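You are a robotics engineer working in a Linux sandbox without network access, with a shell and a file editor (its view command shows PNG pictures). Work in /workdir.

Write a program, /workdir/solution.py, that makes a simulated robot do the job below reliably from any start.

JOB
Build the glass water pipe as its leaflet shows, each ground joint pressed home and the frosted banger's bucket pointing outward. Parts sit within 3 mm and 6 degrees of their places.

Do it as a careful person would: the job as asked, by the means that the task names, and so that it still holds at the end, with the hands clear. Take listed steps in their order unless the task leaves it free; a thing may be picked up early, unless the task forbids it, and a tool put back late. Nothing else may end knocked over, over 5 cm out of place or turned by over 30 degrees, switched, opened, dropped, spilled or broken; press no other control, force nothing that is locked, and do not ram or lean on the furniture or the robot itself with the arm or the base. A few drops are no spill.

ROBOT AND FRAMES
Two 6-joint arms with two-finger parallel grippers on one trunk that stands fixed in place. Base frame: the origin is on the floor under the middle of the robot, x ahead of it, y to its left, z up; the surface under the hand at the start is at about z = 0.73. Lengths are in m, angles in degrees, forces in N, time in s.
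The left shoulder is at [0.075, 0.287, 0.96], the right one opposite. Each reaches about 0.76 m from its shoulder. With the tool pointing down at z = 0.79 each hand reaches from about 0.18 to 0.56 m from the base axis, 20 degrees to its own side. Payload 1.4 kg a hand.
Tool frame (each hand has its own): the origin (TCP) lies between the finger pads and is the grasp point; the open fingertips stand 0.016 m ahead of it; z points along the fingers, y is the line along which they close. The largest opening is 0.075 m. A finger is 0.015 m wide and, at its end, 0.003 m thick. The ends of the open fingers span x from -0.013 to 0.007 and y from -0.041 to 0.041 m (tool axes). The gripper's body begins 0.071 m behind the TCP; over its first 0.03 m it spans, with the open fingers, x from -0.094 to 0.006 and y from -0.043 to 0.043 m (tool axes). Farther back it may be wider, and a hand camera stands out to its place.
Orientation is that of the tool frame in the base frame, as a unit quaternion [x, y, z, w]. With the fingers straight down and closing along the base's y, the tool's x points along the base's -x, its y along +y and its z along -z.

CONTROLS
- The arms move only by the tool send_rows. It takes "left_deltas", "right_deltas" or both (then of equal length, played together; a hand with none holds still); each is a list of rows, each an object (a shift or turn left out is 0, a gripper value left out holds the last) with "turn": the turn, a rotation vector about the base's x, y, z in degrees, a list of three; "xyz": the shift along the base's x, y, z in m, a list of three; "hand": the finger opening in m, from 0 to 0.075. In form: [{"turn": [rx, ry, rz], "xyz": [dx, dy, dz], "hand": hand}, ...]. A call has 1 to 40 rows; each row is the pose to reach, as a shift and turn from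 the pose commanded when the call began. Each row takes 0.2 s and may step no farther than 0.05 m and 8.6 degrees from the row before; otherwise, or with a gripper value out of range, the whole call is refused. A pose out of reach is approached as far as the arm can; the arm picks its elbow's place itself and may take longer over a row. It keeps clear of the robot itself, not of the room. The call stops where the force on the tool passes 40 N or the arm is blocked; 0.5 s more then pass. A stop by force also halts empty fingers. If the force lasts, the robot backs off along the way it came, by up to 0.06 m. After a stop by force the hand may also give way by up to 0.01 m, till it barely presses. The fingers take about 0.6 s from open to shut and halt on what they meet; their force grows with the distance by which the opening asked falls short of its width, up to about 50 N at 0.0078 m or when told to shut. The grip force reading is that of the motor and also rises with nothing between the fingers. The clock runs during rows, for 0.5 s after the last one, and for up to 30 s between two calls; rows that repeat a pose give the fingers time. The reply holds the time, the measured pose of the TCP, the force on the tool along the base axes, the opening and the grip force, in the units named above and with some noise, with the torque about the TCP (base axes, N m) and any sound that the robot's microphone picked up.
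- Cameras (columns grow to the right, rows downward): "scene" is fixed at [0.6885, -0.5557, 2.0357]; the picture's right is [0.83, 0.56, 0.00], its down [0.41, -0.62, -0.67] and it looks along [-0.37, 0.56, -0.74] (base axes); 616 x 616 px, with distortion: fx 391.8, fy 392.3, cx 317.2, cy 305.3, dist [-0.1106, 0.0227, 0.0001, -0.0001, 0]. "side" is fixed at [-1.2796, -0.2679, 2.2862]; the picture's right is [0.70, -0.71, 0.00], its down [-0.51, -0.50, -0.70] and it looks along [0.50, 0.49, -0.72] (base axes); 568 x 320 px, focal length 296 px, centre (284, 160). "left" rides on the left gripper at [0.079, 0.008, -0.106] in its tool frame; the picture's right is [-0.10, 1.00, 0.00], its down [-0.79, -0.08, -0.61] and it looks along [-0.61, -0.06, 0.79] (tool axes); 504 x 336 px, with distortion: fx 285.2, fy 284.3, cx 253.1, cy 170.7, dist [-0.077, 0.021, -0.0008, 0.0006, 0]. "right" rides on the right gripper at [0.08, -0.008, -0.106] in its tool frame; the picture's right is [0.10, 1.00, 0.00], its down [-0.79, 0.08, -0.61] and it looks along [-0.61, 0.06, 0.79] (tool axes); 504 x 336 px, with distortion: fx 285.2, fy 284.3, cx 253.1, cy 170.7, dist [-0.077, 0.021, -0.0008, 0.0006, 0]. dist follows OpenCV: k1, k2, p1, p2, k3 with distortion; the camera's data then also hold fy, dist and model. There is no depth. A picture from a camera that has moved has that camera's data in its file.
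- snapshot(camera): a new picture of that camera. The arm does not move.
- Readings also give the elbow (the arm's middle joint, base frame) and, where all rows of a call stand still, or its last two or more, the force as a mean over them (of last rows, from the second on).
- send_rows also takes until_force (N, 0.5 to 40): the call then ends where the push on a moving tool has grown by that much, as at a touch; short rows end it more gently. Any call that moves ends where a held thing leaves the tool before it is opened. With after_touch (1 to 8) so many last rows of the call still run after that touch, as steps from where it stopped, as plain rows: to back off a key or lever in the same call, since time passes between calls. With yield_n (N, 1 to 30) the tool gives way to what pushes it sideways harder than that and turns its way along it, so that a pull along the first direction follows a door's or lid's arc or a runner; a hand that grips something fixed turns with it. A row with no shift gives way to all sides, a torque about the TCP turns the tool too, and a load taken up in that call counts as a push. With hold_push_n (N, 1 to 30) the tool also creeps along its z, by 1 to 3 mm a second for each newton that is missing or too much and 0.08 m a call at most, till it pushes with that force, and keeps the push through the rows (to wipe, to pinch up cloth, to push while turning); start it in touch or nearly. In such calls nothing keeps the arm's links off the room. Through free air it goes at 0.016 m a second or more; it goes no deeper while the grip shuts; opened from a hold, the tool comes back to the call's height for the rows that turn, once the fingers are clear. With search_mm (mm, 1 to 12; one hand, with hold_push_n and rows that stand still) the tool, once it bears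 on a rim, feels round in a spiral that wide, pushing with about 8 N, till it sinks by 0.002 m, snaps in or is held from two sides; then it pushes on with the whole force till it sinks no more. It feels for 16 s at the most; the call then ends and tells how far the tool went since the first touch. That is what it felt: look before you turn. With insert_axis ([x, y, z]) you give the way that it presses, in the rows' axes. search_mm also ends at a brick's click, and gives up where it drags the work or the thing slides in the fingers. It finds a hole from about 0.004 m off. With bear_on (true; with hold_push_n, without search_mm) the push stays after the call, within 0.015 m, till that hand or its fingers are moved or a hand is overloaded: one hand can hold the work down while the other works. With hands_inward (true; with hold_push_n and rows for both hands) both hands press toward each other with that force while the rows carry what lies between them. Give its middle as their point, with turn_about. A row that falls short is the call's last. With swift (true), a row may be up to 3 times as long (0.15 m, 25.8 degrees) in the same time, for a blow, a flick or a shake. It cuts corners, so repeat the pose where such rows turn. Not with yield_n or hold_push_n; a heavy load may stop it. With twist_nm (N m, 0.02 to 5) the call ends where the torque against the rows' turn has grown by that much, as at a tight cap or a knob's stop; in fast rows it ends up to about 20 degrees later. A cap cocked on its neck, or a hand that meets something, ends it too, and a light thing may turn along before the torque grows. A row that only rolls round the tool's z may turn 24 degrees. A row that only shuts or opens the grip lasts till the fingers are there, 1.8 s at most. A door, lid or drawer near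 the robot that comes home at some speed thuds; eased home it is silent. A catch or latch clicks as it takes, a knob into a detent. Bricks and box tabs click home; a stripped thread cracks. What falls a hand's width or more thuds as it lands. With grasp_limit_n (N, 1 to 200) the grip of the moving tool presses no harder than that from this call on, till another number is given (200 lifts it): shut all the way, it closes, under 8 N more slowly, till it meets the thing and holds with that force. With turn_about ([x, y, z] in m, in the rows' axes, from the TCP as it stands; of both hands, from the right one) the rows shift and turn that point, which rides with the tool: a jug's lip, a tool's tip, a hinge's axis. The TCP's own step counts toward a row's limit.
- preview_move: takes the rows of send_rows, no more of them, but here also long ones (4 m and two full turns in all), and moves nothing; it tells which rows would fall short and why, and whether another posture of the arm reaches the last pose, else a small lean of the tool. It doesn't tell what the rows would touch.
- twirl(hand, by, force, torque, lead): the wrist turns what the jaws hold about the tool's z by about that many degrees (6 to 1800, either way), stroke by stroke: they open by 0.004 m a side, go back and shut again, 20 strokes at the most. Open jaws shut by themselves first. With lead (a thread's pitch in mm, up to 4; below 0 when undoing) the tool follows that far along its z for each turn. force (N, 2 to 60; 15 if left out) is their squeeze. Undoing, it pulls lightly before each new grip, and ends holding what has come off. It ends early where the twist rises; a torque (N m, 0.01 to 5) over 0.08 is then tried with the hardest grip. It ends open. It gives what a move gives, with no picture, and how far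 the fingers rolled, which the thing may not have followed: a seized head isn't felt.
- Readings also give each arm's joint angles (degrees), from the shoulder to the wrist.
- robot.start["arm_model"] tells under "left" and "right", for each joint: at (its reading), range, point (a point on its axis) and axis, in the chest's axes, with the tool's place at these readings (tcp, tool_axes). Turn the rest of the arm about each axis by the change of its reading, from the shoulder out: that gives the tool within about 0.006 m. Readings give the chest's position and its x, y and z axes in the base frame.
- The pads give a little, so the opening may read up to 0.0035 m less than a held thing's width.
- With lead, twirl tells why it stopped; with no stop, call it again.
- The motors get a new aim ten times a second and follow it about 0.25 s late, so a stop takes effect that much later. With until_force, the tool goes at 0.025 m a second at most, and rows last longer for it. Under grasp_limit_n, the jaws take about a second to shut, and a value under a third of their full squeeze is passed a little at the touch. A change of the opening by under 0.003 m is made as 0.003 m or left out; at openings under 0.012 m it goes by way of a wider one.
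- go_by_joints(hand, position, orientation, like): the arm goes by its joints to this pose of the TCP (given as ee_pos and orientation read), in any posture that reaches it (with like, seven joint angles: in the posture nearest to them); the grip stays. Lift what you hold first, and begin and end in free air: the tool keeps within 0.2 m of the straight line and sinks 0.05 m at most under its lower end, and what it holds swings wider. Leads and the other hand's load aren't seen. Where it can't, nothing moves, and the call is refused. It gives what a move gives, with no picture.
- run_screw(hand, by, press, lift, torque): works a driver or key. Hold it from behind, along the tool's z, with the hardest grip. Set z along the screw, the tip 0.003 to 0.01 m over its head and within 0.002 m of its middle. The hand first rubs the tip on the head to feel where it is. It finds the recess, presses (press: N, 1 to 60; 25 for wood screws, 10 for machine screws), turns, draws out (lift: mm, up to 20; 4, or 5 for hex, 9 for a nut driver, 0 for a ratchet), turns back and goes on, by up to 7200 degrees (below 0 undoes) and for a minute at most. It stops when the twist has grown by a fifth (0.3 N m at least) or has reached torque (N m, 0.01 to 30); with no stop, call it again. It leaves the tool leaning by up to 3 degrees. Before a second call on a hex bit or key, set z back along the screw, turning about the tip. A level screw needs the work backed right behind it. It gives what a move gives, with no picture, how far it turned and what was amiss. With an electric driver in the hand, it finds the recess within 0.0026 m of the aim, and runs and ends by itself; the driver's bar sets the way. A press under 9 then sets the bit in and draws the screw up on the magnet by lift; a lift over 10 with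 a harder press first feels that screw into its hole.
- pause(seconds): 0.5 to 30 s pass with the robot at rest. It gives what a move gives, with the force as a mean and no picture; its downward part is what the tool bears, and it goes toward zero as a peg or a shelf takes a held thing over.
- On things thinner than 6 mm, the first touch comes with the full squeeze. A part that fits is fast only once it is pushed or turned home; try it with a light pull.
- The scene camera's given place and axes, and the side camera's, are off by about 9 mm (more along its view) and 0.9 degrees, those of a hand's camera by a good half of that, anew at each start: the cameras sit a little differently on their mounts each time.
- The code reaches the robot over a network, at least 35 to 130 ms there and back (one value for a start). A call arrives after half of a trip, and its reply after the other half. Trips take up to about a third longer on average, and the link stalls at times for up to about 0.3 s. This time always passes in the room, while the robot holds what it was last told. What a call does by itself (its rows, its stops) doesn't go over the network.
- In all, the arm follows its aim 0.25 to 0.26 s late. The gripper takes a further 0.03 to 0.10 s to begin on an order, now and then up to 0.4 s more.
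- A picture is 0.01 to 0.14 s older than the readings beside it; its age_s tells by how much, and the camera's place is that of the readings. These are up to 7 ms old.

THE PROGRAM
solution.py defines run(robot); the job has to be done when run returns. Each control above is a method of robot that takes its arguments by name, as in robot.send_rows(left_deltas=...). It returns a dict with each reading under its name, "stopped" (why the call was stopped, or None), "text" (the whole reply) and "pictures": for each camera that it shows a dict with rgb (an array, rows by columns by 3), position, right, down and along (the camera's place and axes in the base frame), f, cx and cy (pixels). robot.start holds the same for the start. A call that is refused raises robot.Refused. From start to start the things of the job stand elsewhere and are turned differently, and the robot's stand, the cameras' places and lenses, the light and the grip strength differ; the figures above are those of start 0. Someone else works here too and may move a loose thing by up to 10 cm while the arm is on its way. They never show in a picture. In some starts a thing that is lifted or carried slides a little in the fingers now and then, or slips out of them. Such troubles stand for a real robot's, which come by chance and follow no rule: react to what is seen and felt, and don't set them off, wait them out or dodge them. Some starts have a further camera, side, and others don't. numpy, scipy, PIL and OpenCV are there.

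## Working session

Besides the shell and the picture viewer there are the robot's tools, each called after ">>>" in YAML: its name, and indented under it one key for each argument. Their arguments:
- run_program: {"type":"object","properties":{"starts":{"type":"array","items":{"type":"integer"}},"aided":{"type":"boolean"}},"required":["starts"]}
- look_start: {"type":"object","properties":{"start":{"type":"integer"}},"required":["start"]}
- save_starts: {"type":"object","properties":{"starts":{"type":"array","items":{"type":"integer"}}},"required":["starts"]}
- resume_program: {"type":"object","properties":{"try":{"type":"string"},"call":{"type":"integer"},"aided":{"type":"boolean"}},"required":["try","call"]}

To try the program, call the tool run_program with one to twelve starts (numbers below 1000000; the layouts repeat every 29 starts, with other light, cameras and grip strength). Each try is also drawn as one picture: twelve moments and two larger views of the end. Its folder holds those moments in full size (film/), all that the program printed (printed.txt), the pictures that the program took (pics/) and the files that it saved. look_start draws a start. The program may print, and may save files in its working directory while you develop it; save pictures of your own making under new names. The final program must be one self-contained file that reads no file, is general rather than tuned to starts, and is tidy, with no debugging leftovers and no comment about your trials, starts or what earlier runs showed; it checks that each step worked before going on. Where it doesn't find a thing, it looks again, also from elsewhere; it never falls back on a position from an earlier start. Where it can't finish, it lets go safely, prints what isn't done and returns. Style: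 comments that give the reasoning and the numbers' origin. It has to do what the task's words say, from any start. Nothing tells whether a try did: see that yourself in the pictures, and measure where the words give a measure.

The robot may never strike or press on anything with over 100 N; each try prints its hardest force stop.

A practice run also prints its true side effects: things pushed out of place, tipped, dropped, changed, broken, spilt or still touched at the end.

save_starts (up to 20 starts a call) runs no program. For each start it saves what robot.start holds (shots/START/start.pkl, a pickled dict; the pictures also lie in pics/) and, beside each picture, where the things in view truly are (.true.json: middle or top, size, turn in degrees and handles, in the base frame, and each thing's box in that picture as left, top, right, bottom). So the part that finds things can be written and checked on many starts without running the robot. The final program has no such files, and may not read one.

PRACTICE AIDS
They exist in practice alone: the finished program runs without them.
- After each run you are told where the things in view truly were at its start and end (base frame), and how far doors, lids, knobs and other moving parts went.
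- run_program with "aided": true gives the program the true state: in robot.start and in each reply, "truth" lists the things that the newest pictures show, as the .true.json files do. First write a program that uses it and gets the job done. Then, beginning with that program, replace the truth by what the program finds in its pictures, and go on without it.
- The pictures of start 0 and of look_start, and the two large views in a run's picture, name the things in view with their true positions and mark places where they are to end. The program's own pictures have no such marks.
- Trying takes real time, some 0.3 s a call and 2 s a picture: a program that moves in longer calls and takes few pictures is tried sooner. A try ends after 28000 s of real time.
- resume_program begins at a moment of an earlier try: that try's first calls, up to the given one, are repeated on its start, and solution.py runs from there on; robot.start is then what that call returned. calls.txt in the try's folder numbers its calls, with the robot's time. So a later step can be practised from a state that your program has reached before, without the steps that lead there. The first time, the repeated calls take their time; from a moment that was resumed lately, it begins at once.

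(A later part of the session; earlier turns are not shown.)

```bash
cd /workdir && export OMP_NUM_THREADS=1 OPENBLAS_NUM_THREADS=1; cat t_plan.py; python3 - <<'E'
from devload import *
w=World();P=Planner(w);b=w.bodies['frosted banger']
for r in rest_poses(b): print(np.round(r[2,:3],2),'tilt',round(angle_between(r[:3,2],UP)/DEG),'h',np.round(carry(r,b.middle)[2]*1e3,1))
print([np.round(r[2],2) for r in P.rests(b)],P.steadiness(b,frame())/DEG)
E
```

```text
"""t_plan.py seed trials [parts] : can the planner bring a dropped part to its seat? (ideal execution)"""
from devload import *
rng=np.random.default_rng(int(sys.argv[1]));w=World();P=Planner(w)
sts=[load(f)[0]['state'] for f in sorted(glob.glob('data/018_*.pkl'))[:5]]
def f(T): return '%d/%d'%(heading(-T[:3,0]+T[:3,2])/DEG,angle_between(T[:3,2],-UP)/DEG*np.sign(-T[2,0]))
def stable(p): return [r for k,r in enumerate(rest_poses(p)) if (not os.environ.get('ROLL') or abs(r[2,2])<(.9 if p.round else .1) and k<4) and (P.steadiness(p,r)>(12 if abs(r[2,2])>.9 else 4)*DEG if p.round else k<6)]
def scene(n,rest):
    restore(w,sts[rng.integers(len(sts))]);p=w.bodies[n]
    for m in SEATS:
        b=w.bodies[m];w.put(b,w.racks[SLOTS[m][0]],w.racks[SLOTS[m][0]].pose@slot_pose(m),0*LYING)
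    for m in SEATS:
        if m==n: break
        w.put(w.bodies[m],w.bodies[SEATS[m][0]],w.seat(w.bodies[m]),0*LYING)
    a,b=p.centre,w.seat(p)[:3,3]
    while True:
        xy=(a+(b-a)*rng.random()*.6+rng.normal(size=3)*.06)*(1,1,0);on=any(clearance_from(RACK,r.pose,(xy+(TABLE_Z+.02)*UP)[None])[0]<=0 for r in w.racks.values())
        T=upright(xy+(TABLE_Z+on*RACK_TOP)*UP,rng.uniform(-3.14,3.14))@rest
        if not(on and os.environ.get('ROLL')) and xy[0]>w.bench[0,3]-.24 and min(clearance_from(b.solids,b.pose,carry(T,p.skin)+.0006*UP).min() for b in w.known_bodies() if b is not p)>.0003: break
    if os.environ.get('ROLL') and not on:
        gap=lambda T:min(clearance_from(b.solids,b.pose,carry(T,p.skin)+.0006*UP).min() for b in w.known_bodies() if b is not p)
        for k in range(200):
            d=unit(np.cross(T[:3,2],UP)*rng.choice((-1,1))) if abs(T[2,2])<.9 else unit(rng.normal(size=3)*(1,1,0))
            for s in np.arange(0,.12,.001):
                if gap(shifted(T,d*s))<.0012: w.put(p,None,shifted(T,d*s),0*LYING);return p,on
            return scene(n,rest)
    w.put(p,None,T,0*LYING);return p,on
if __name__=='__main__':
  for n in sys.argv[3:] or [n for n in SEATS if n!='second diffuser']:
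    for rest in stable(w.bodies[n]):
        out='%s rest %d:'%(n,np.arccos(rest[2,2])/DEG);T=0
        for trial in range(int(sys.argv[2])):
            p,on=scene(n,rest);out+='  '+'TR'[on];gap=min(clearance_from(b.solids,b.pose,carry(p.pose,p.skin)).min() for b in w.known_bodies() if b is not p and not(on and b.solids is RACK))
            for k in range(5):
                t=time.process_time();m=P.next_move(p,SPARE) or P.next_move(p,LEAST_SPARE);T=max(T,time.process_time()-t)
                t=time.process_time();st=m is None and P.stroke(p)
                if st:
                    d=(st[2]-st[1])[:3,3];d=unit(d);out+='>shove%d(%.0fs)'%(heading(d)/DEG,time.process_time()-t);pts=carry(p.pose,p.skin)
                    w.put(p,None,shifted(p.pose,d*(.018+min(.03,((p.centre-pts)@d).max()))),0*LYING);continue
                if m is None: out+=' NONE(gap %d, %.2f %.2f)'%(gap*1e3,*p.centre[:2]);break
                done=m.to_seat and(p.round or angle_between(m.goal[:3,1],w.base.pose[:3,1])<.1)
                out+='>'+'t'*(m.spare<SPARE)+'%s%.0f'%('S' if done else 'spun' if m.to_seat else '%d:'%(angle_between(m.goal[:3,2],UP)/DEG),m.merit)
                if done: break
                g=m.goal
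                if .7<g[2,2]<.999 and p.round and any(abs(r[2,2]-g[2,2])<.01 for r in rest_poses(p))==False: g=frame(np.r_[g[:2,3],TABLE_Z])
                w.put(p,w.bodies[SEATS[n][0]] if m.to_seat else None,g,0*LYING)
        print(out,' (%.0fs)'%T,flush=True)
[-0.99 -0.12 -0.  ] tilt 90 h 12.5
[ 0.99 -0.12 -0.  ] tilt 90 h 12.5
[-0.16  0.38  0.91] tilt 24 h 18.0
[0.16 0.38 0.91] tilt 24 h 18.0
[-0.61  0.25  0.75] tilt 41 h 18.2
[0.61 0.25 0.75] tilt 41 h 18.2
[0.92 0.38 0.  ] tilt 90 h 21.2
[-0.92  0.38  0.  ] tilt 90 h 21.2
[-0.36 -0.32 -0.88] tilt 151 h 25.1
[ 0.36 -0.32 -0.88] tilt 151 h 25.1
[-0.63 -0.71 -0.31] tilt 108 h 25.6
[ 0.63 -0.71 -0.31] tilt 108 h 25.6
[ 0.09 -0.23 -0.97] tilt 166 h 25.7
[0.38 0.92 0.  ] tilt 90 h 31.7
[-0.38  0.92 -0.  ] tilt 90 h 31.7
[-0.38 -0.91  0.15] tilt 81 h 32.3
[ 0.38 -0.91  0.15] tilt 81 h 32.3
[array([-0.99, -0.12, -0.  ]), array([ 0.99, -0.12, -0.  ]), array([0., 0., 1.]), array([0.02, 0.  , 1.  ])] 10.735980988351308
```

```bash
cd /workdir && export OMP_NUM_THREADS=1 OPENBLAS_NUM_THREADS=1; python3 - <<'E'
p='src/20_kin.py';s=open(p).read()
s=s.replace("MOST_LAG = 10 * DEG","MOST_LAG = 12 * DEG");open(p,'w').write(s)
p='src/55_plan.py';s=open(p).read()
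s=s.replace("FIRM_PUSH = 22       # N; the ground joints snap home at 5 to 17","FIRM_PUSH = 22       # N; nearly twice what a ground joint takes to snap home")
s=s.replace("frame((0.30, 0.33 * side, 1.02), tool_axes(0.0, 25 * DEG))","frame((0.29, 0.43 * side, 1.02), tool_axes(0.0, 25 * DEG))")
s=s.replace("def next_move(self, part, spare):","def next_move(self, part, spare, earlier):")
s=s.replace('''        from where a new grip will: a lying part is first turned so that it points at the arm."""''','''        from where a new grip will: a lying part is first turned so that it points at the arm. Each of the
        earlier moves with it counts against another stopover, as a part seldom stays just as it was left."""''')
s=s.replace("0.1 * (first + onward[:, None]) - 0.5","0.1 * (first + onward[:, None]) - 0.5 - 0.3 * earlier")
open(p,'w').write(s)
p='src/70_task.py';s=open(p).read()
s=s.replace('''        for _ in range(5):
            for body in (world.base''','''        for earlier in range(5):
            for body in (world.base''')
s=s.replace("self.planner.next_move(part, SPARE) or self.planner.next_move(part, LEAST_SPARE)","self.planner.next_move(part, SPARE, earlier) or self.planner.next_move(part, LEAST_SPARE, earlier)")
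s=s.replace('''        widest, other = max(arm.opening, opening or 0), self.other(arm)
''','''        if opening is not None and opening < arm.opening - 0.01:
            self.hands.fingers(arm, opening)
        widest, other = max(arm.opening, opening or 0), self.other(arm)
''')
open(p,'w').write(s)
E
sed -i 's/def t_move(s,m,dt,p,spare):/def t_move(s,m,dt,p,spare,earlier):/' devtask.py; sed -i 's/P.next_move(p,SPARE) or P.next_move(p,LEAST_SPARE)/P.next_move(p,SPARE,k) or P.next_move(p,LEAST_SPARE,k)/' t_plan.py; sed -i 's/P.next_move(p,SPARE) or P.next_move(p,LEAST_SPARE)/P.next_move(p,SPARE,0) or P.next_move(p,LEAST_SPARE,0)/; s/;P=Planner(w);p=/;P=Planner(w)\nif os.environ.get("PARK"):\n    for a in w.arms.values(): a.set_read(PARK[a.side])\np=/' t_route.py;  PARK=1 python3 t_route.py 020_start1174 585 "bowl lid";  PARK=1 python3 t_route.py 020_start1187 124 "first diffuser"; python3 - <<'E'
from devload import *
print(np.round(joints_for(1,PARK[1])/DEG),joint_margin(joints_for(1,PARK[1]))/DEG)
E
f(){ awk -v a=$2 -v b=$3 '$1>=a && $1<=b' runs/020_start$1/log.txt | cut -c1-230; }; f 1187 316 331; f 1188 715 730; f 1166 490 499
```

```text
{'left': array([0.284, 0.437, 1.021]), 'right': array([ 0.291, -0.427,  1.019])} bowl lid [0.268 0.223 0.764] left rack
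right 3.9436987698281416 True op 0.0749 here ({'all': 35.0, 'no other arm': 40.0}, 'margin 23.8') goal [0.258 0.199 0.831] ({'all': 13.3, 'no other arm': 13.3}, 'margin 19.3') ({'all': 13.3, 'no other arm': 13.3}, 'margin 19.3') [True, True, True, True]
{'left': array([0.287, 0.435, 1.022]), 'right': array([ 0.288, -0.428,  1.018])} first diffuser [0.268 0.229 0.754] None
right 4.219218244592247 True op 0.03 here ({'all': 35.0, 'no other arm': 40.0}, 'margin 23.8') goal [0.263 0.206 0.826] ({'all': 35.0, 'no other arm': 38.5}, 'margin 17.6') ({'all': 35.0, 'no other arm': 38.5}, 'margin 17.6') [True, True, True, True]
[-33. -13. 107.  64.  77. -31.] 23.836649410436753
 316  688.1     look l+r 0.4s
 316  688.1   find long downstem True 2.7s [10.4 1.5 -5.7 0.9]
 316  688.1   examine long downstem
 318  696.0     look l 0.2s ag 0.42 err[9.5 1.3 -5.8 0.7] tilt true 121 est 120.2
 318  696.0     confirm long downstem True 0.70
 318  696.0   find long downstem True 0.6s [2.2 -2.1 -4.3 -2.6]
 320  701.4     look l 0.2s ag 0.93 err[-1.3 0.6 -0.2 -1.4] tilt true 121 est 122.6
 320  701.4   find long downstem True 1.0s [-0.9 0.7 0.3 -0.7]
 320  701.4   plan none 2.7s
 320  701.4   plan none 2.7s
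 320  701.4   shove long downstem
 324  719.1       settle False [-0.4 -1.4 -11.9]
 324  719.1 PRINT long downstem: something is in the hand's way
 324  719.1   recover long downstem
 324  719.1       route left -0.7
 326  727.7 ===== long downstem on None
 326  727.7   examine long downstem
 328  731.7     look l 0.3s ag 0.92 err[-1.6 0.7 0.5 -0.6] tilt true 121 est 121.7
 328  731.7   find long downstem True 0.6s [-1.7 0.5 0.4 -1.1]
 330  738.4     look l 0.2s ag 0.93 err[-1.9 0.7 0.4 -0.8] tilt true 121 est 121.9
 330  738.4   find long downstem True 1.0s [-1.6 0.7 0.4 -0.6]
 330  738.4   plan none 2.7s
 330  738.4   plan none 2.8s
 330  738.4   shove long downstem
 330  738.4       route left None
 330  738.4 PRINT long downstem: there is no clear way
 330  738.4   recover long downstem
 331  749.0 PRINT left ['long downstem', 'blue chamber', 'frosted banger', 'small ash catcher', 'second diffuser', 'banger liner', 'short downstem', 'green chamber', 'bubble cap', 'round bowl', 'bowl lid', 'straight mouthpiece'] c
 715 1041.7     look l+r 0.4s
 715 1041.7   plan 0.9s left seat merit 4.43 grip [-3.4 -0.3 47.2] w 32+18 tilt 0->0 pick yaw 9 pitch 34 put yaw -45 pitch 35
 715 1041.7   take round bowl
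 717 1046.0     look l 0.2s ag 0.14 err/left rack[6.0 1.0 11.7 17.5] tilt true 20 est 0.0
 717 1046.0     confirm left rack True 0.70
 717 1046.0     confirm round bowl True 0.91
 721 1049.9     look l 0.1s ag 0.91 err/left rack[-1.7 0.1 1.8 3.6] tilt true 20 est 15.9
 725 1055.0       play l 5 F [-0.1 -0.3  0.1] op 21.8 
 727 1058.3 PRINT round bowl: the fingers did not close on it as planned
 727 1058.3   recover round bowl
 729 1063.1 ===== round bowl on left rack
 729 1063.1   examine round bowl
 493  740.9     look l+r 0.4s ag 0.85 err/blue chamber[0.8 0.4 -0.1] tilt true 0 est 0.9 left [0.0 0.2 0.1] pag 0.87
 493  740.9     confirm banger liner True 0.65
 494  745.3 ===== short downstem on left rack
 494  745.3   plan 2.6s left seat merit 4.90 grip [0.0 -0.0 63.0] w 23+18 tilt 0->0 pick yaw -17 pitch 14 put yaw -3 pitch 14
 494  745.3   take short downstem
 496  750.1     look l 0.2s ag 0.00 err/left rack[1.5 -9.9 7.7 21.2] tilt true 25 est 0.7
 496  750.1     confirm short downstem True 0.89
 498  754.4       play l 4 F [-1.   1.1  0. ] op 42.4 
 498  754.4       settle False [1.6 -10.3 -0.6]
 498  754.4 PRINT short downstem: something is in the hand's way
 498  754.4   recover short downstem
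 498  754.4       route left -31.0
```

```bash
cd /workdir && export OMP_NUM_THREADS=1 OPENBLAS_NUM_THREADS=1; cat > t_none.py <<'E'
from devload import *
R=load(sys.argv[1]);rec=R['rec'];w=World();n=int(sys.argv[2]);restore(w,rec[n-1]['before'] if n<=len(rec) else R['end']);P=Planner(w);p=w.bodies[sys.argv[3]]
for a in w.arms.values(): a.set_read(PARK[a.side])
g=P.grips[p.name];print(len(g.poses),np.round(p.pose,3))
for arm in w.arms.values():
    m,st=P.rate_pick(arm,p,g.poses,g.widths,LEAST_SPARE);print(arm.name,(m>-np.inf).sum())
    for k in np.argsort(-m)[:5]:
        if m[k]>-np.inf: T=st[k]@g.poses[k];print('  ',round(m[k],2),np.round(g.poses[k][:3,3]*1e3),np.round(T[:3,:3].T,2).tolist())
    for b in w.known_bodies():
        if b is not p and length(b.centre-p.centre)<.2:
            l=b.local;b.local=None if b.name in SEATS else l;c=(P.rate_pick(arm,p,g.poses,g.widths,LEAST_SPARE)[0]>-np.inf).sum();b.local=l;print('   without',b.name,c,np.round(b.centre,3))
m=P.next_move(p,LEAST_SPARE,0);print(m and vars(m))
E
python3 t_none.py 020_start1187 331 "long downstem"
```

```text
718 [[ 0.529  0.037  0.848  0.476]
 [-0.043 -0.997  0.07   0.117]
 [ 0.847 -0.074 -0.526  0.782]
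 [ 0.     0.     0.     1.   ]]
left 93
   1.96 [-5.  0.  9.] [[-0.99, -0.08, -0.06], [-0.08, 1.0, 0.0], [0.06, 0.0, -1.0]]
   1.96 [-9.  0.  6.] [[-0.99, -0.08, -0.06], [-0.08, 1.0, 0.0], [0.06, 0.0, -1.0]]
   1.96 [-5.  0. -1.] [[-0.99, -0.08, -0.06], [-0.08, 1.0, 0.0], [0.06, 0.0, -1.0]]
   1.96 [-9.  0. -4.] [[-0.99, -0.08, -0.06], [-0.08, 1.0, 0.0], [0.06, 0.0, -1.0]]
   1.96 [-8.  0. 64.] [[-0.97, -0.08, -0.23], [-0.08, 1.0, 0.0], [0.23, 0.02, -0.97]]
   without small ash catcher 94 [0.468 0.189 0.778]
   without short downstem 110 [0.411 0.117 0.766]
   without round bowl 93 [0.406 0.184 0.762]
   without bowl lid 93 [0.345 0.18  0.764]
   without green chamber 93 [0.464 0.257 0.778]
   without left rack 93 [0.406 0.185 0.746]
right 30
   1.89 [-3.  0.  2.] [[-0.73, -0.06, -0.69], [-0.08, 1.0, 0.0], [0.68, 0.06, -0.73]]
   1.89 [-2.  0. -4.] [[-0.73, -0.06, -0.69], [-0.08, 1.0, 0.0], [0.68, 0.06, -0.73]]
   1.89 [-3.  0. -9.] [[-0.73, -0.06, -0.69], [-0.08, 1.0, 0.0], [0.68, 0.06, -0.73]]
   1.81 [0. 0. 2.] [[-0.73, -0.06, -0.69], [-0.08, 1.0, 0.0], [0.68, 0.06, -0.73]]
   1.72 [-2.  0.  7.] [[-0.73, -0.06, -0.69], [-0.08, 1.0, 0.0], [0.68, 0.06, -0.73]]
   without small ash catcher 30 [0.468 0.189 0.778]
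   without short downstem 33 [0.411 0.117 0.766]
   without round bowl 30 [0.406 0.184 0.762]
   without bowl lid 30 [0.345 0.18  0.764]
   without green chamber 30 [0.464 0.257 0.778]
   without left rack 30 [0.406 0.185 0.746]
None
```

```bash
cd /workdir && export OMP_NUM_THREADS=1 OPENBLAS_NUM_THREADS=1; python3 - <<'E'
p='src/55_plan.py';s=open(p).read()
old=s[s.index("    @staticmethod\n    def spread_out"):s.index("    def move(self")]
new='''    def spread_out(self, grips, merit, count):
        """So many grips that will do: the best of each direction, and others at random if those are too few."""
        chosen, usable = [], np.argsort(-merit)[:(merit > -np.inf).sum()]
        for k in usable:
            if len(chosen) < count and all(abs(grips[k, :3, :3] - grips[j, :3, :3]).max() > 0.1 for j in chosen):
                chosen.append(k)
        return np.array(chosen + list(self.random.permutation(np.setdiff1d(usable, chosen))), int)[:count]

'''
s=s.replace(old,new);open(p,'w').write(s)
p='src/70_task.py';s=open(p).read()
s=s.replace('''        arm, world, planned = move.arm, self.world, part.centre
''','''        arm, world = move.arm, self.world
''')
s=s.replace('''        if length(part.centre - planned) > 0.015:
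''','''        shift, rotvec = between(self.attempt, part.pose @ move.grip)
        if length(shift) > 0.015 or length(rotvec) > 12 * DEG:
''')
open(p,'w').write(s)
E
python3 t_none.py 020_start1187 331 "long downstem" | tail -12 | cut -c1-200; cat net/v5.log
```

```text
   without left rack 30 [0.406 0.185 0.746]
{'merit': np.float64(2.773929956796771), 'arm': <devload.Arm object at 0x7fb07497b770>, 'grip': array([[-7.04425713e-01, -8.69990227e-02, -7.04425713e-01,
         7.74868284e-03],
       [ 6.15175989e-02, -9.96208397e-01,  6.15175989e-02,
        -6.76693588e-04],
       [-7.07106781e-01, -1.09767251e-17,  7.07106781e-01,
         6.42218254e-02],
       [ 0.00000000e+00,  0.00000000e+00,  0.00000000e+00,
         1.00000000e+00]]), 'width': np.float64(0.0234), 'spare': 0.007, 'push': np.float64(30.0), 'goal': array([[-0.09411148, -0.9928225 ,  0.07380056,  0.28285143],
       [ 0.09240082, -0.08252031, -0.99229657, -0.25390185],
       [ 0.9912644 , -0.08656726,  0.09950372,  0.73606973],
       [ 0.        ,  0.        ,  0.        ,  1.        ]]), 'to_seat': False}
params 72615 pictures 6849 137
0.02 505 loss 0.4498 979 966 971 700 845 855 936 945 867 889 771 899 835 657 686
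```

```bash
cd /workdir && cat src/10_math.py src/30_solids.py; cut -c1-140 src/90_network.py | (head -12; echo ...; tail -22); cat export.py; awk 'length>130' src/[0-8]*.py | wc -l;  awk 'length>120' src/[0-8]*.py | wc -l
```

```text
# ----------------------------------------------------------------------------- rigid motions
# A pose is a 4 x 4 matrix. Most helpers also take stacks of them, for the planner's sake.

UP = np.array([0.0, 0.0, 1.0])
MM = 1e-3
DEG = np.pi / 180


def length(v):
    return np.linalg.norm(v, axis=-1)


def unit(v):
    return v / (length(v)[..., None] + 1e-12)


def skew(v):
    return np.array([[0, -v[2], v[1]], [v[2], 0, -v[0]], [-v[1], v[0], 0]])


def turn(rotvec):
    """Rotation matrix of a rotation vector in radians."""
    rotvec = np.array(rotvec, float)
    return Rotation.from_rotvec(rotvec.reshape(-1, 3)).as_matrix().reshape(rotvec.shape + (3,))


def rotvec_of(matrix):
    return Rotation.from_matrix(matrix).as_rotvec()


def frame(place=(0, 0, 0), axes=np.eye(3)):
    pose = np.zeros(np.broadcast_shapes(np.shape(place)[:-1], np.shape(axes)[:-2]) + (4, 4))
    pose[..., :3, :3], pose[..., :3, 3], pose[..., 3, 3] = axes, place, 1
    return pose


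def upright(place, yaw=0.0):
    return frame(place, turn(np.multiply.outer(yaw, UP)))


def shifted(pose, by):
    return frame(pose[..., :3, 3] + by, pose[..., :3, :3])


def inverse(pose):
    back = pose[..., :3, :3].swapaxes(-1, -2)
    return frame(-(back @ pose[..., :3, 3:])[..., 0], back)


def carry(pose, points):
    """Points given in a pose's frame, seen from outside it."""
    moved = np.asarray(points) @ pose[..., :3, :3].swapaxes(-1, -2)
    return moved + (pose[:, None, :3, 3] if pose.ndim == moved.ndim == 3 else pose[..., :3, 3])


def nudge(step):
    """The small motion with this shift and rotation vector."""
    return frame(step[:3], turn(step[3:]))


def adjoint(pose):
    """Maps a small motion in a frame's own axes to the same motion about the world's origin."""
    out = np.zeros((6, 6))
    out[:3, :3] = out[3:, 3:] = pose[:3, :3]
    out[:3, 3:] = skew(pose[:3, 3]) @ pose[:3, :3]
    return out


def between(a, b):
    """Shift and rotation vector, in the world's axes, that lead from pose a to pose b."""
    return (b - a)[:3, 3], rotvec_of(b[:3, :3] @ a[:3, :3].T)


def moved_by(pose, shift, rotvec):
    return frame(pose[:3, 3] + shift, turn(rotvec) @ pose[:3, :3])


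def angle_between(a, b):
    return np.arccos(np.clip((unit(a) * unit(b)).sum(-1), -1, 1))


def swing(a, b):
    """The shortest rotation that takes direction a to direction b."""
    axis = np.cross(a, b)
    if length(axis) < 1e-9:
        axis = np.cross(a, [0.36, 0.48, 0.8]) * 1e-9
    return turn(unit(axis * 1e6) * np.arctan2(length(axis), a @ b))


def heading(v):
    return np.arctan2(v[..., 1], v[..., 0])


def wrapped(angle):
    return (angle + np.pi) % (2 * np.pi) - np.pi


def tool_axes(yaw, pitch):
    """Fingers closing level, pointing along this heading, pitched this far forward of straight down."""
    return turn(np.multiply.outer(yaw, UP)) @ turn(np.multiply.outer(np.pi - pitch, (0, 1, 0)))


def combinations(*choices):
    """Every combination of these values, one flat array for each."""
    return [values.ravel() for values in np.meshgrid(*choices, indexing="ij")]


# ----------------------------------------------------------------------------- solids
# Each solid can give its outline as seen from a place, the distance along rays to it and the
# clearance of points from it. All three work in the solid's own frame.

class Lathe:
    """Solid of revolution about z, from (height, radius) pairs in mm."""

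    def __init__(self, look, profile, pose=None):
        self.look, self.pose = look, frame() if pose is None else pose
        self.z, self.r = (np.array(profile, float) * MM).T
        sloped = np.flatnonzero(np.diff(self.z) > 1e-6)
        self.z0, self.z1, self.r0 = self.z[sloped], self.z[sloped + 1], self.r[sloped]
        self.slope = (self.r[sloped + 1] - self.r0) / (self.z1 - self.z0)
        self.middle = UP * (self.z[0] + self.z[-1]) / 2
        self.radius = np.hypot(self.z - self.middle[2], self.r).max()

    def skin(self):
        """Rings of points over the surface, some 10 mm apart, one of each ring on the x axis."""
        way = np.r_[0, np.cumsum(np.hypot(np.diff(self.z), np.diff(self.r)))]
        stops = np.unique(np.concatenate([np.linspace(a, b, 2 + int((b - a) / 0.012)) for a, b in zip(way, way[1:])]))
        stops, angles = combinations(stops, np.arange(8) * np.pi / 4)
        r = np.interp(stops, way, self.r)
        return np.c_[r * np.cos(angles), r * np.sin(angles), np.interp(stops, way, self.z)]

    def outline(self, eye, spacing):
        """Points that may lie on the outline, with the outline's direction and an outward direction."""
        cosine = (self.r0 + self.slope * (eye[2] - self.z0)) / max(np.hypot(*eye[:2]), 1e-9)
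        rows = []
        for z0, z1, r0, slope, c in zip(self.z0, self.z1, self.r0, self.slope, cosine):
            count = int(round(np.hypot(1, slope) * (z1 - z0) / spacing))
            for sign in (-1, 1) if abs(c) < 1 and count else ():
                dz = (np.arange(count) + 0.5) / count * (z1 - z0)
                rows.append(np.broadcast_arrays(z0 + dz, r0 + slope * dz, heading(eye) + sign * np.arccos(c), slope, 0))
        for z, r in zip(self.z, self.r):
            count = max(int(2 * np.pi * r / spacing), 6)
            rows.append(np.broadcast_arrays(z, r, (np.arange(count) + 0.5) * 2 * np.pi / count, 0, 1))
        z, r, angle, slope, is_rim = np.concatenate(rows, 1)
        c, s = np.cos(angle), np.sin(angle)
        along = np.where(is_rim[:, None] > 0, np.c_[-s, c, 0 * c], np.c_[slope * c, slope * s, 1 + 0 * c])
        points = np.c_[r * c, r * s, z]
        # A rim seen edge on has no outside of its own, so outward also means away from the middle.
        return points, along, np.c_[c, s, is_rim * np.sign(z - self.middle[2]) * 0.02]

    def hit(self, eye, rays):
        dz = np.where(abs(rays[:, 2:]) < 1e-9, 1e-9, rays[:, 2:])
        ta, tb = (self.z0 - eye[2]) / dz, (self.z1 - eye[2]) / dz
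        enter, leave = np.minimum(ta, tb), np.maximum(ta, tb)
        r_eye, r_rate = self.r0 + self.slope * (eye[2] - self.z0), self.slope * dz
        a = (rays[:, :2] ** 2).sum(1)[:, None] - r_rate ** 2
        b = (rays[:, :2] @ eye[:2])[:, None] - r_eye * r_rate
        c = eye[:2] @ eye[:2] - r_eye ** 2
        square = b * b - a * c
        wall = (-b - np.sqrt(np.maximum(square, 0))) / np.where(abs(a) < 1e-12, 1e-12, a)
        t = np.where((a * enter + 2 * b) * enter + c < 0, enter,
                     np.where((square > 0) & (wall > enter) & (wall < leave), wall, np.inf))
        return np.where(t > 0, t, np.inf).min(1)

    def clearance(self, points):
        z = points[:, 2:]
        nearest = np.clip(z, self.z0, self.z1)
        beside = np.hypot(points[:, :1], points[:, 1:2]) - self.r0 - self.slope * (nearest - self.z0)
        return np.where(z == nearest, beside, np.hypot(np.maximum(beside, 0), z - nearest)).min(1)


class Block:
    """Convex hull of corner points in mm."""

    def __init__(self, look, corners, pose=None):
        self.look, self.pose = look, frame() if pose is None else pose
        self.corners = np.array(corners, float) * MM
        hull = ConvexHull(self.corners)
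        self.planes = np.unique(hull.equations.round(7), axis=0)
        self.middle = (self.corners.min(0) + self.corners.max(0)) / 2
        self.radius = length(self.corners - self.middle).max()
        edges = [(np.delete(hull.simplices[f], k), hull.equations[[f, g]]) for f in range(hull.nsimplex)
                 for k, g in enumerate(hull.neighbors[f]) if f < g]
        self.ends = self.corners[np.array([edge[0] for edge in edges])]
        self.faces = np.array([edge[1] for edge in edges])

    def skin(self):
        return self.corners

    def outline(self, eye, spacing):
        facing = self.faces @ np.append(eye, 1) > 0
        edges = np.flatnonzero(facing[:, 0] != facing[:, 1])
        along = self.ends[edges, 1] - self.ends[edges, 0]
        counts = np.ceil(length(along) / spacing).astype(int)
        which = np.repeat(np.arange(len(edges)), counts)
        share = (np.arange(len(which)) - (np.cumsum(counts) - counts)[which] + 0.5) / counts[which]
        points = self.ends[edges[which], 0] + share[:, None] * along[which]
        return points, unit(along[which]), self.faces[edges[which], :, :3].sum(1)

    def hit(self, eye, rays):
        rate = rays @ self.planes[:, :3].T
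        t = -(self.planes @ np.append(eye, 1)) / np.where(abs(rate) < 1e-12, 1e-12, rate)
        enter, leave = np.where(rate < 0, t, -np.inf).max(1), np.where(rate >= 0, t, np.inf).min(1)
        return np.where((enter < leave) & (enter > 0), enter, np.inf)

    def clearance(self, points):
        return (points @ self.planes[:, :3].T + self.planes[:, 3]).max(1)


def box(look, xs, ys, zs):
    return Block(look, [(x, y, z) for x in xs for y in ys for z in zs])


def rod(look, start, end, radius):
    start, end = np.array(start, float), np.array(end, float)
    return Lathe(look, [(0, radius), (length(end - start), radius)], frame(start * MM, swing(UP, unit(end - start))))


def first_hit(solids, pose, eye, rays):
    """Distance along each unit ray from eye to these solids, which stand at pose."""
    nearest = np.full(len(rays), np.inf)
    for solid in solids:
        back = inverse(pose @ solid.pose)
        origin, local = carry(back, eye), rays @ back[:3, :3].T
        toward = solid.middle - origin
        near = np.flatnonzero(toward @ toward - np.maximum(local @ toward, 0) ** 2 < solid.radius ** 2)
        if len(near):
            nearest[near] = np.minimum(nearest[near], solid.hit(origin, local[near]))
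    return nearest


def clearance_from(solids, pose, points, enough=0.08):
    """Distance of each point from these solids, which stand at pose, not counted beyond enough."""
    nearest, squares = np.full(len(points), enough), np.einsum("ij,ij->i", points, points)
    for solid in solids:
        place = pose @ solid.pose
        middle = carry(place, solid.middle)
        near = np.flatnonzero(squares - points @ (2 * middle) < (solid.radius + enough) ** 2 - middle @ middle)
        if len(near):
            nearest[near] = np.minimum(nearest[near], solid.clearance(carry(inverse(place), points[near])))
    return nearest


# ----------------------------------------------------------------------------- the network

# Kernel width, inputs and outputs of each layer, in the order in which segment uses them.
LAYERS = [(3, 12, 16), (3, 16, 16), (1, 64, 24), (3, 24, 24), (1, 96, 32), (3, 32, 32), (1, 128, 32), (3, 32, 32),
          (3, 32, 32), (1, 32, 128), (3, 32, 32), (1, 32, 96), (3, 24, 24), (1, 24, 64), (3, 16, 16), (1, 16, 32),
          (1, 32, 15)]


@functools.cache
def network():
    """Kernel and bias of each layer. WEIGHTS holds all kernels as bytes, then each layer's scale and bias."""
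    packed = lzma.decompress(base64.b85decode("".join(WEIGHTS.split())))
...
O&#Pd#vQsl9(%hIxRp3MxCk@)kq_U%NVwSI`2xDeyf9{Q*v5Q&@_yO3rcy7i*PrnyMZi8@S~J>fzIg?6*pg}S??rk!FE%(`S_dI@PqhpDj~#vuTRej?jxi9N
s~+yA+&q7k#sRZz2$b=z_PmLnt6WEA=j(m~>8<$0l*ZlFZ(RNtXF1jVStC7Bw3%2e^#84jqJ5U$K^4geyEr5@pQXjE`kb0^$|X;ol7*m6VTdZ)rtpat*z($`
HM(Z1r2o3{@+Y_qRkXh2dvyRgF6aLBpdHlrFsJQ7m4&3e^ykpvb9da_zG0e{r?!3%1eT?7eHh^2(Y^TG$v)4uHcIiD3e#99P5GyEhbjSf$PVl2sel>j8^j&Q
IX@OY?7a%#%3oU_Lz=qXop?R~_Fzks3{4CTgd`}aKC&4gW>N+?fNM_*3j3rp$+bD4SjU{#$<VuxP^=4|x8ViEFtTIO@!=%}7Eps1c#2o;Az8W9iSvJ3h88fD
KwP+`Ku^vTjWF;IkqeUg>^YT6xlajtk+lpWn>12e*Ds@FImrofJw0et26<cNee3RM(r~Lc*q`>?rf`j4-CXa|?%j&<02_4AwQERkJT59B@TI%~o#p1xC0;qN
Fb&O=pnXmzP;B4U{}9p*o!awrgf(&nGH9F&R{Rh5xko|}`Lw|sqgD<pGSTPq@^TN%M~b6)Kf2PsWRHJyc?U=tl99yThv6RnM#jt;N-wY9azUYa&V5`>M?CW&
;n4QTgKLfQCNEp6D8$H?uN?>5T8*#EDdQ7r{iDxWp>0PAlrO!NDx?1{fb3lR_X)jvMqzHZ&;#@OTh>4;`Ed?WjE7|}KA?H0)Ws;JdIIzK#Gjav;`kY)$(>e&
ktUfultaL$x!oK-9#z?1C`5ed0#WH!!Pq<2SFiOaCips^W^mLbo<rT_S(#OSQ=B$jn_o_r%x5L;oNTv^_5uw%B213$-y?=@Q&{{IP{Q(n$o8x|i9Hl-DTV^x
kNr2~g^UG_1jdQsP}!D>#v|Noj<uW4`6O@$J;?*YSD_mnP~-*dViSSU+3m<P<Ka9!bj(Mwgy|o3o#RRW)&^#y7lSN<%v?9+N?~@mG8ju@^KP0lyOC$l6!|aT
UE*21;TyRh#x;~f$`7IM|9hVrI=^nWV}K1F6S>tt(?zJW-<nq(uxE>7H1mGF4XEMCfuI{H)$Xg8r7!sN)yQom>gD~o>z}B$MGue5LRhx*sH;t&bBheWus^(1
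Q+@1BV*qEonqPly-=9ICQ<Q+VWKs}vReu1EzBLN9X9qx@SYNIa&fwP)z5@=Y!1u{GnB_QXIfOX4&ONd4?nS?m6fS$mbTLt#0YT568G}^VDi@P$`{Z}iOU4oU
R$N-h`(qu)Vl)B4=z7Mm_-?zEwYP;y$<b(+kr;5`b$%H?&$<|QN=!8huWA1`L^R28<&G6PD?bOfB{B~tvV$q1m5>NiXvny9i($9m#u*-tPy01^k^J*%KnVK*
Z$kBNPir2$_mW>6{MYp$6$bSr|AvKMS#kF<tz$gKVU<{E51bViF@EnF8o;Qv)UGRE1Ev85tDt=zTbO5wrPf^R$|dLHws}jWz2;lOu&oB;rnWhc;Yjt^Y(&zD
<uTPt%;%ute`ngaLGm`BQX!pvI+UD0jzwq>2h;by!8xo3VvPUYef`qVOsa&HtR!SEN~<S%3thDLNK&S{LY^FE_-3r!%Qlm#RW)D}FyTL9SNA(+&Qo^okYzXU
ib-{ZaxnY3UVEGsiheRG1%i59p@=SKTrWNcPTjdQXYsiCVx-80-srA`arDWY{evJy1NX4tMQF#Ya74i?MAj!78Qn&l=)r>6CL<+f6rvpg(FWVZPW1B2o=$zW
uigjna|yM^oeN5)do?GINmtpIv%X5Bc^sUQPN_xpx&#!8S4{c0cq)L0VV-0-%)2LP6Gk#4e*U8mV4I3N)Fq%5h`4F1Gkn>Z*w_9v(nTj%3^Y(cU~N{t-K{pk
eu+4hf8j{$fx$a&1rjx=<A<qmR1JPyxZItymv~V(7>e#O7jE+~R5$l_{bqo9>gs{lv4<41#?r&tkYqI+I%|ckkGO}Q3vlrT!xu1c)w8=hxYM)^PF<VOm?J*r
V`rNBxCUfNt(^Z`MUv7QxGQM{{%IeYp;9XVBwSy*J+)!sz3hn1gFH%jAk>$!V$KdRFYfyc4I&xO4COgdBo`ua`OHHjj66O7&4HW>NOec|est_>%AG|SiWx9A
v|i1#2M#F7{2&!cWuIJ48`ERrYL=w@8s!0@*-?fv9)1M6vY!4?G}JXSIcDNek0~Sj{U^o560Hl}Ipy;cuc5i~+ft;n2+_CaU*Va-FYG_oJv9PQsNCnLjN#P4
0fJJPhG`)en_DAP&m>a_=jutK;TA{v<G1Hn9r@AkMDc06OK^JU%ykJ_nY8xz1|g;uN?kf%+qfv+h3Xmf{$WRPw=zeTn$PJVZKMM&r_6=kZx{GTzsC+H9U#J`
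Nc8OI$|-d;4;U}LUlf~CsO?i{7DKCDtUyvit(`?L5>GU`!3aNsY8pWE3OYquE*1!{1}DL300000D<W<KI4eg$00Gv%1JJw#=_2HKvBYQl0ssI200dcD
"""
import sys,pickle,lzma,base64,textwrap,numpy as np
P=pickle.load(open(sys.argv[1],'rb'));q=float(sys.argv[2]) if len(sys.argv)>2 else .05
names=[k for k,v in P.items() if v.ndim==4];shapes=[(P[k].shape[0],*P[k].shape[2:]) for k in names];fl=[];ints=[]
for k in names:
    v=P[k];st=q*np.sqrt((v**2).mean())*(.3 if k in('in','out','mix') else 1);st=max(st,abs(v).max()/127);ints.append(np.round(v/st).astype('i1').ravel());fl+=[st,*P[k+'b']]
blob=base64.b85encode(lzma.compress(np.concatenate(ints).tobytes()+np.array(fl,'<f2').tobytes(),filters=[dict(id=lzma.FILTER_LZMA2,preset=9,lc=0,pb=0,nice_len=273)])).decode()
open('src/90_network.py','w').write('''# ----------------------------------------------------------------------------- the network

# Kernel width, inputs and outputs of each layer, in the order in which segment uses them.
LAYERS = %s


@functools.cache
def network():
    """Kernel and bias of each layer. WEIGHTS holds all kernels as bytes, then each layer's scale and bias."""
    packed = lzma.decompress(base64.b85decode("".join(WEIGHTS.split())))
    ends = np.cumsum([width * width * inputs * outputs for width, inputs, outputs in LAYERS])
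    kernels = np.split(np.frombuffer(packed[:ends[-1]], np.int8), ends)
    extras = np.split(np.frombuffer(packed[ends[-1]:], "<f2").astype(np.float32), np.cumsum([1 + size[2] for size in LAYERS]))
    return [(kernel.reshape(size[0], *size) * extra[0], extra[1:]) for size, kernel, extra in zip(LAYERS, kernels, extras)]


# Fitted to hand-camera pictures of the kit in which the shapes above, at their poses, gave each pixel's look.
WEIGHTS = """
%s
"""
'''%('\n          '.join(textwrap.wrap(str(shapes).replace(', ',',~').replace('),~','), '),108)).replace('~',' '),'\n'.join(blob[i:i+120] for i in range(0,len(blob),120))))
print(len(blob))
6
35
```

```bash
cd /workdir && export OMP_NUM_THREADS=1 OPENBLAS_NUM_THREADS=1; python3 - <<'E'
def edit(p,*pairs):
    s=open(p).read()
    for a,b in pairs:
        assert s.count(a)==1,(p,a,s.count(a));s=s.replace(a,b)
    open(p,'w').write(s)
edit('src/00_head.py',('"""Builds the stacking glass water pipe."""','''"""Builds the stacking glass water pipe in the order of its leaflet.

A joint takes a part only within about 2 mm, while the arms' readings are off by several times that. So all work is
done by sight. The hand cameras' pictures are split into the looks of the kit's things, the outlines of their known
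shapes are fitted to those, and the same fit keeps track of the arms' own errors. One hand carries a part while the
other one's camera watches the joint from the side. A ground joint is pressed until it is heard to snap home.
No place is assumed: the base, the racks and the parts are looked for, and looked for again when they have moved.
"""'''))
edit('src/20_kin.py',
('''GIVE = np.array([0, 0.044, 0.05, 0.36, 0.88, 0]) * DEG  # per N m, beyond what a joint's reading shows
STIFFNESS = np.array([80, 80, 80, 10, 10, 10])  # N m per radian with which each joint follows its aim
''','''# Per N m, what each joint gives beyond its reading: fitted to where the hand cameras find themselves in many postures.
GIVE = np.array([0, 0.044, 0.05, 0.36, 0.88, 0]) * DEG
# N m per radian with which each joint follows its aim: the force reading over the joints' lag while pressing.
STIFFNESS = np.array([80, 80, 80, 10, 10, 10])
'''))
edit('src/40_kit.py',
('''# ----------------------------------------------------------------------------- the kit
''','''# ----------------------------------------------------------------------------- the kit
# Sizes are in mm, each in the thing's own frame. They are measured from outlines in close hand-camera pictures.
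'''),
("BENCH_HALF_WIDTH = 0.66\n","BENCH_HALF_WIDTH = 0.66  # the wall stands 0.70 m beside the kit's middle\n"),
("# rack (1 left, -1 right), row, column, height of the foot","# Each part's hole: rack (1 left, -1 right), row, column, height of the part's foot."),
("# the part that takes it, where its foot then is in that part's frame, how deep it is in the socket","# As the leaflet shows: what takes each part, where its foot then is in that one's frame, how deep it is in the socket."),
)
edit('src/50_world.py',
('''    PLAY = np.array''','''    # Standard deviations. Together they make up the millimetres and 2 to 6 degrees by which the readings are off.
    PLAY = np.array'''))
edit('src/55_plan.py',
('''        """How good each tool pose is for closing on the part or letting it go; -inf where it will not do."""''',
'''        """How good each tool pose is for closing on the part or letting it go; -inf where it will not do.
        Room counts up to 12 mm and the joints' margin up to 12 degrees, as the arm's errors stay well within those.
        Fingers that close level, and a wrist near the middle of its range, are preferred."""'''))
edit('src/70_task.py',
('''            except Setback as setback:
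                print("%s: %s" % (part.name, setback))
                self.planner.failed.append(self.attempt)
                self.recover(part)
            if not self.pending():
                self.inspect()
        for arm in self.arms:
            self.park(arm)


def run(robot):
    builder = Builder(robot)
    builder.build()
''','''            except (Setback, ValueError) as setback:  # the latter where a fit or a search has nothing to go on
                print("%s: %s" % (part.name, setback))
                self.planner.failed.append(self.attempt)
                self.recover(part)
            if not self.pending():
                self.inspect()

    def finish(self):
        for part in filter(None, map(self.load, self.arms)):
            self.recover(part)
        for arm in self.arms:
            self.park(arm)


def run(robot):
    builder = Builder(robot)
    try:
        builder.build()
    except Exception as error:  # even so the hands let go safely, and what is left undone is told
        print("Stopped: %r" % error)
    builder.finish()
'''),
("                except Setback:\n                    self.planner.failed","                except (Setback, ValueError):\n                    self.planner.failed"))
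edit('devtask.py',("        except Abort: print('ABORT')\n","        except Abort: print('ABORT')\n        b.finish()\n"))
E
cat mk.sh; cat net/v5.log
```

```text
#!/bin/bash
# development build: library + recorder + a script
cat src/[0-9]*.py devrec.py devtruth.py "$@" > solution.py; python3 -c "import ast;ast.parse(open('solution.py').read())"
params 72615 pictures 6849 137
0.02 505 loss 0.4498 979 966 971 700 845 855 936 945 867 889 771 899 835 657 686
```

```bash
cd /workdir && for d in runs/019_* runs/018_*; do echo "== $d $(grep PRINT $d/log.txt | cut -c1-110 | sed 's/ \+/ /g' | cut -d' ' -f2,5- | tr '\n' ';' | cut -c1-420)"; done
```

```text
== runs/019_start1105 549 left [] clock 735 cpu 87 real 2274 pics 177;
== runs/019_start1106 305 frosted banger: it does not go down into its socket;368 frosted banger: it is not where it was;376 frosted banger: it is not where it was;384 frosted banger: it is not where it was;392 frosted banger: it is not where it was;400 frosted banger: it is not where it was;401 left ['frosted banger', 'second diffuser', 'banger liner', 'short downstem', 'green chamber';
== runs/019_start1110 145 blue chamber: the arm was stopped;728 left [] clock 1046 cpu 122 real 2870 pics 231;
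== runs/019_start1111 59 reclaim catcher: the fingers did not close on it as planned;186 frosted banger: the fingers did not close on it as planned;419 green chamber: the arm was stopped;663 left [] clock 882 cpu 132 real 2506 pics 221;
== runs/019_start1112 441 bubble cap: it does not go down into its socket;538 banger liner: banger liner not found;713 straight mouthpiece: it has not gone home;738 left [] clock 1108 cpu 111 real 3003 pics 230;
== runs/019_start1114 591 left [] clock 819 cpu 89 real 2377 pics 188;
== runs/019_start1115 600 left [] clock 821 cpu 101 real 2495 pics 191;
== runs/019_start1121 597 left [] clock 836 cpu 104 real 2331 pics 195;
== runs/019_start1123 645 left [] clock 886 cpu 88 real 2555 pics 196;
== runs/019_start1124 625 left [] clock 876 cpu 93 real 2491 pics 199;
== runs/019_start1127 644 left [] clock 873 cpu 107 real 2620 pics 210;
== runs/019_start1128 717 left [] clock 941 cpu 114 real 2697 pics 237;
== runs/018_start1044 534 bowl lid: it does not go down into its socket;629 bowl lid: bowl lid not found;679 bowl lid: bowl lid not found;729 bowl lid: bowl lid not found;779 bowl lid: bowl lid not found;817 ABORT;817 left ['bowl lid'] clock 1385 cpu 303 real 3038 pics 301;
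== runs/018_start1045 636 bowl lid: it does not go down into its socket;761 bowl lid: bowl lid not found;811 bowl lid: bowl lid not found;861 bowl lid: bowl lid not found;879 ABORT;879 left ['bowl lid'] clock 1453 cpu 248 real 3204 pics 301;
== runs/018_start1046 571 bowl lid: it does not go down into its socket;681 bowl lid: bowl lid not found;727 bowl lid: bowl lid not found;773 bowl lid: bowl lid not found;819 bowl lid: bowl lid not found;844 ABORT;844 left ['bowl lid'] clock 1289 cpu 229 real 2857 pics 301;
== runs/018_start1049 765 bowl lid: it is not where it was;794 bowl lid: it is not where it was;795 left ['bowl lid'] clock 1116 cpu 178 real 2663 pics 271;
== runs/018_start1050 548 bowl lid: it is not where it was;627 left ['bowl lid'] clock 906 cpu 152 real 2177 pics 215;
== runs/018_start1051 679 bowl lid: it does not go down into its socket;738 bowl lid: bowl lid not found;788 bowl lid: bowl lid not found;838 bowl lid: bowl lid not found;855 ABORT;855 left ['bowl lid'] clock 1346 cpu 253 real 2890 pics 301;
== runs/018_start1055 664 bowl lid: it does not go down into its socket;688 left [] clock 988 cpu 160 real 2435 pics 230;
== runs/018_start1058 483 bowl lid: there is no clear way;616 bowl lid: it does not go down into its socket;667 bowl lid: bowl lid not found;713 bowl lid: bowl lid not found;759 bowl lid: bowl lid not found;805 bowl lid: bowl lid not found;807 left ['bowl lid'] clock 1291 cpu 246 real 2875 pics 292;
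== runs/018_start1059 67 reclaim catcher: the arm was stopped on its way;489 banger liner: it does not go down into its socket;548 banger liner: no grip on it is within reach;554 banger liner: no grip on it is within reach;559 banger liner: no grip on it is within reach;564 banger liner: no grip on it is within reach;569 banger liner: no grip on it is within reach;570 left ['banger liner', 'green chamber', 'bubble cap', 'round bowl', 'bow
== runs/018_start1067 57 reclaim catcher: it is not where it was;495 round bowl: something is in the hand's way;647 left [] clock 955 cpu 138 real 2255 pics 211;
== runs/018_start1068 136 blue chamber: the arm was stopped;238 blue chamber: the arm was stopped on its way;700 bowl lid: it is not where it was;769 bowl lid: bowl lid not found;781 bowl lid: it is not where it was;782 left ['bowl lid'] clock 1178 cpu 198 real 2638 pics 266;
== runs/018_start1072 596 straight mouthpiece: the arm was stopped;746 bowl lid: bowl lid not found;798 left ['bowl lid'] clock 1251 cpu 185 real 2772 pics 274;
```

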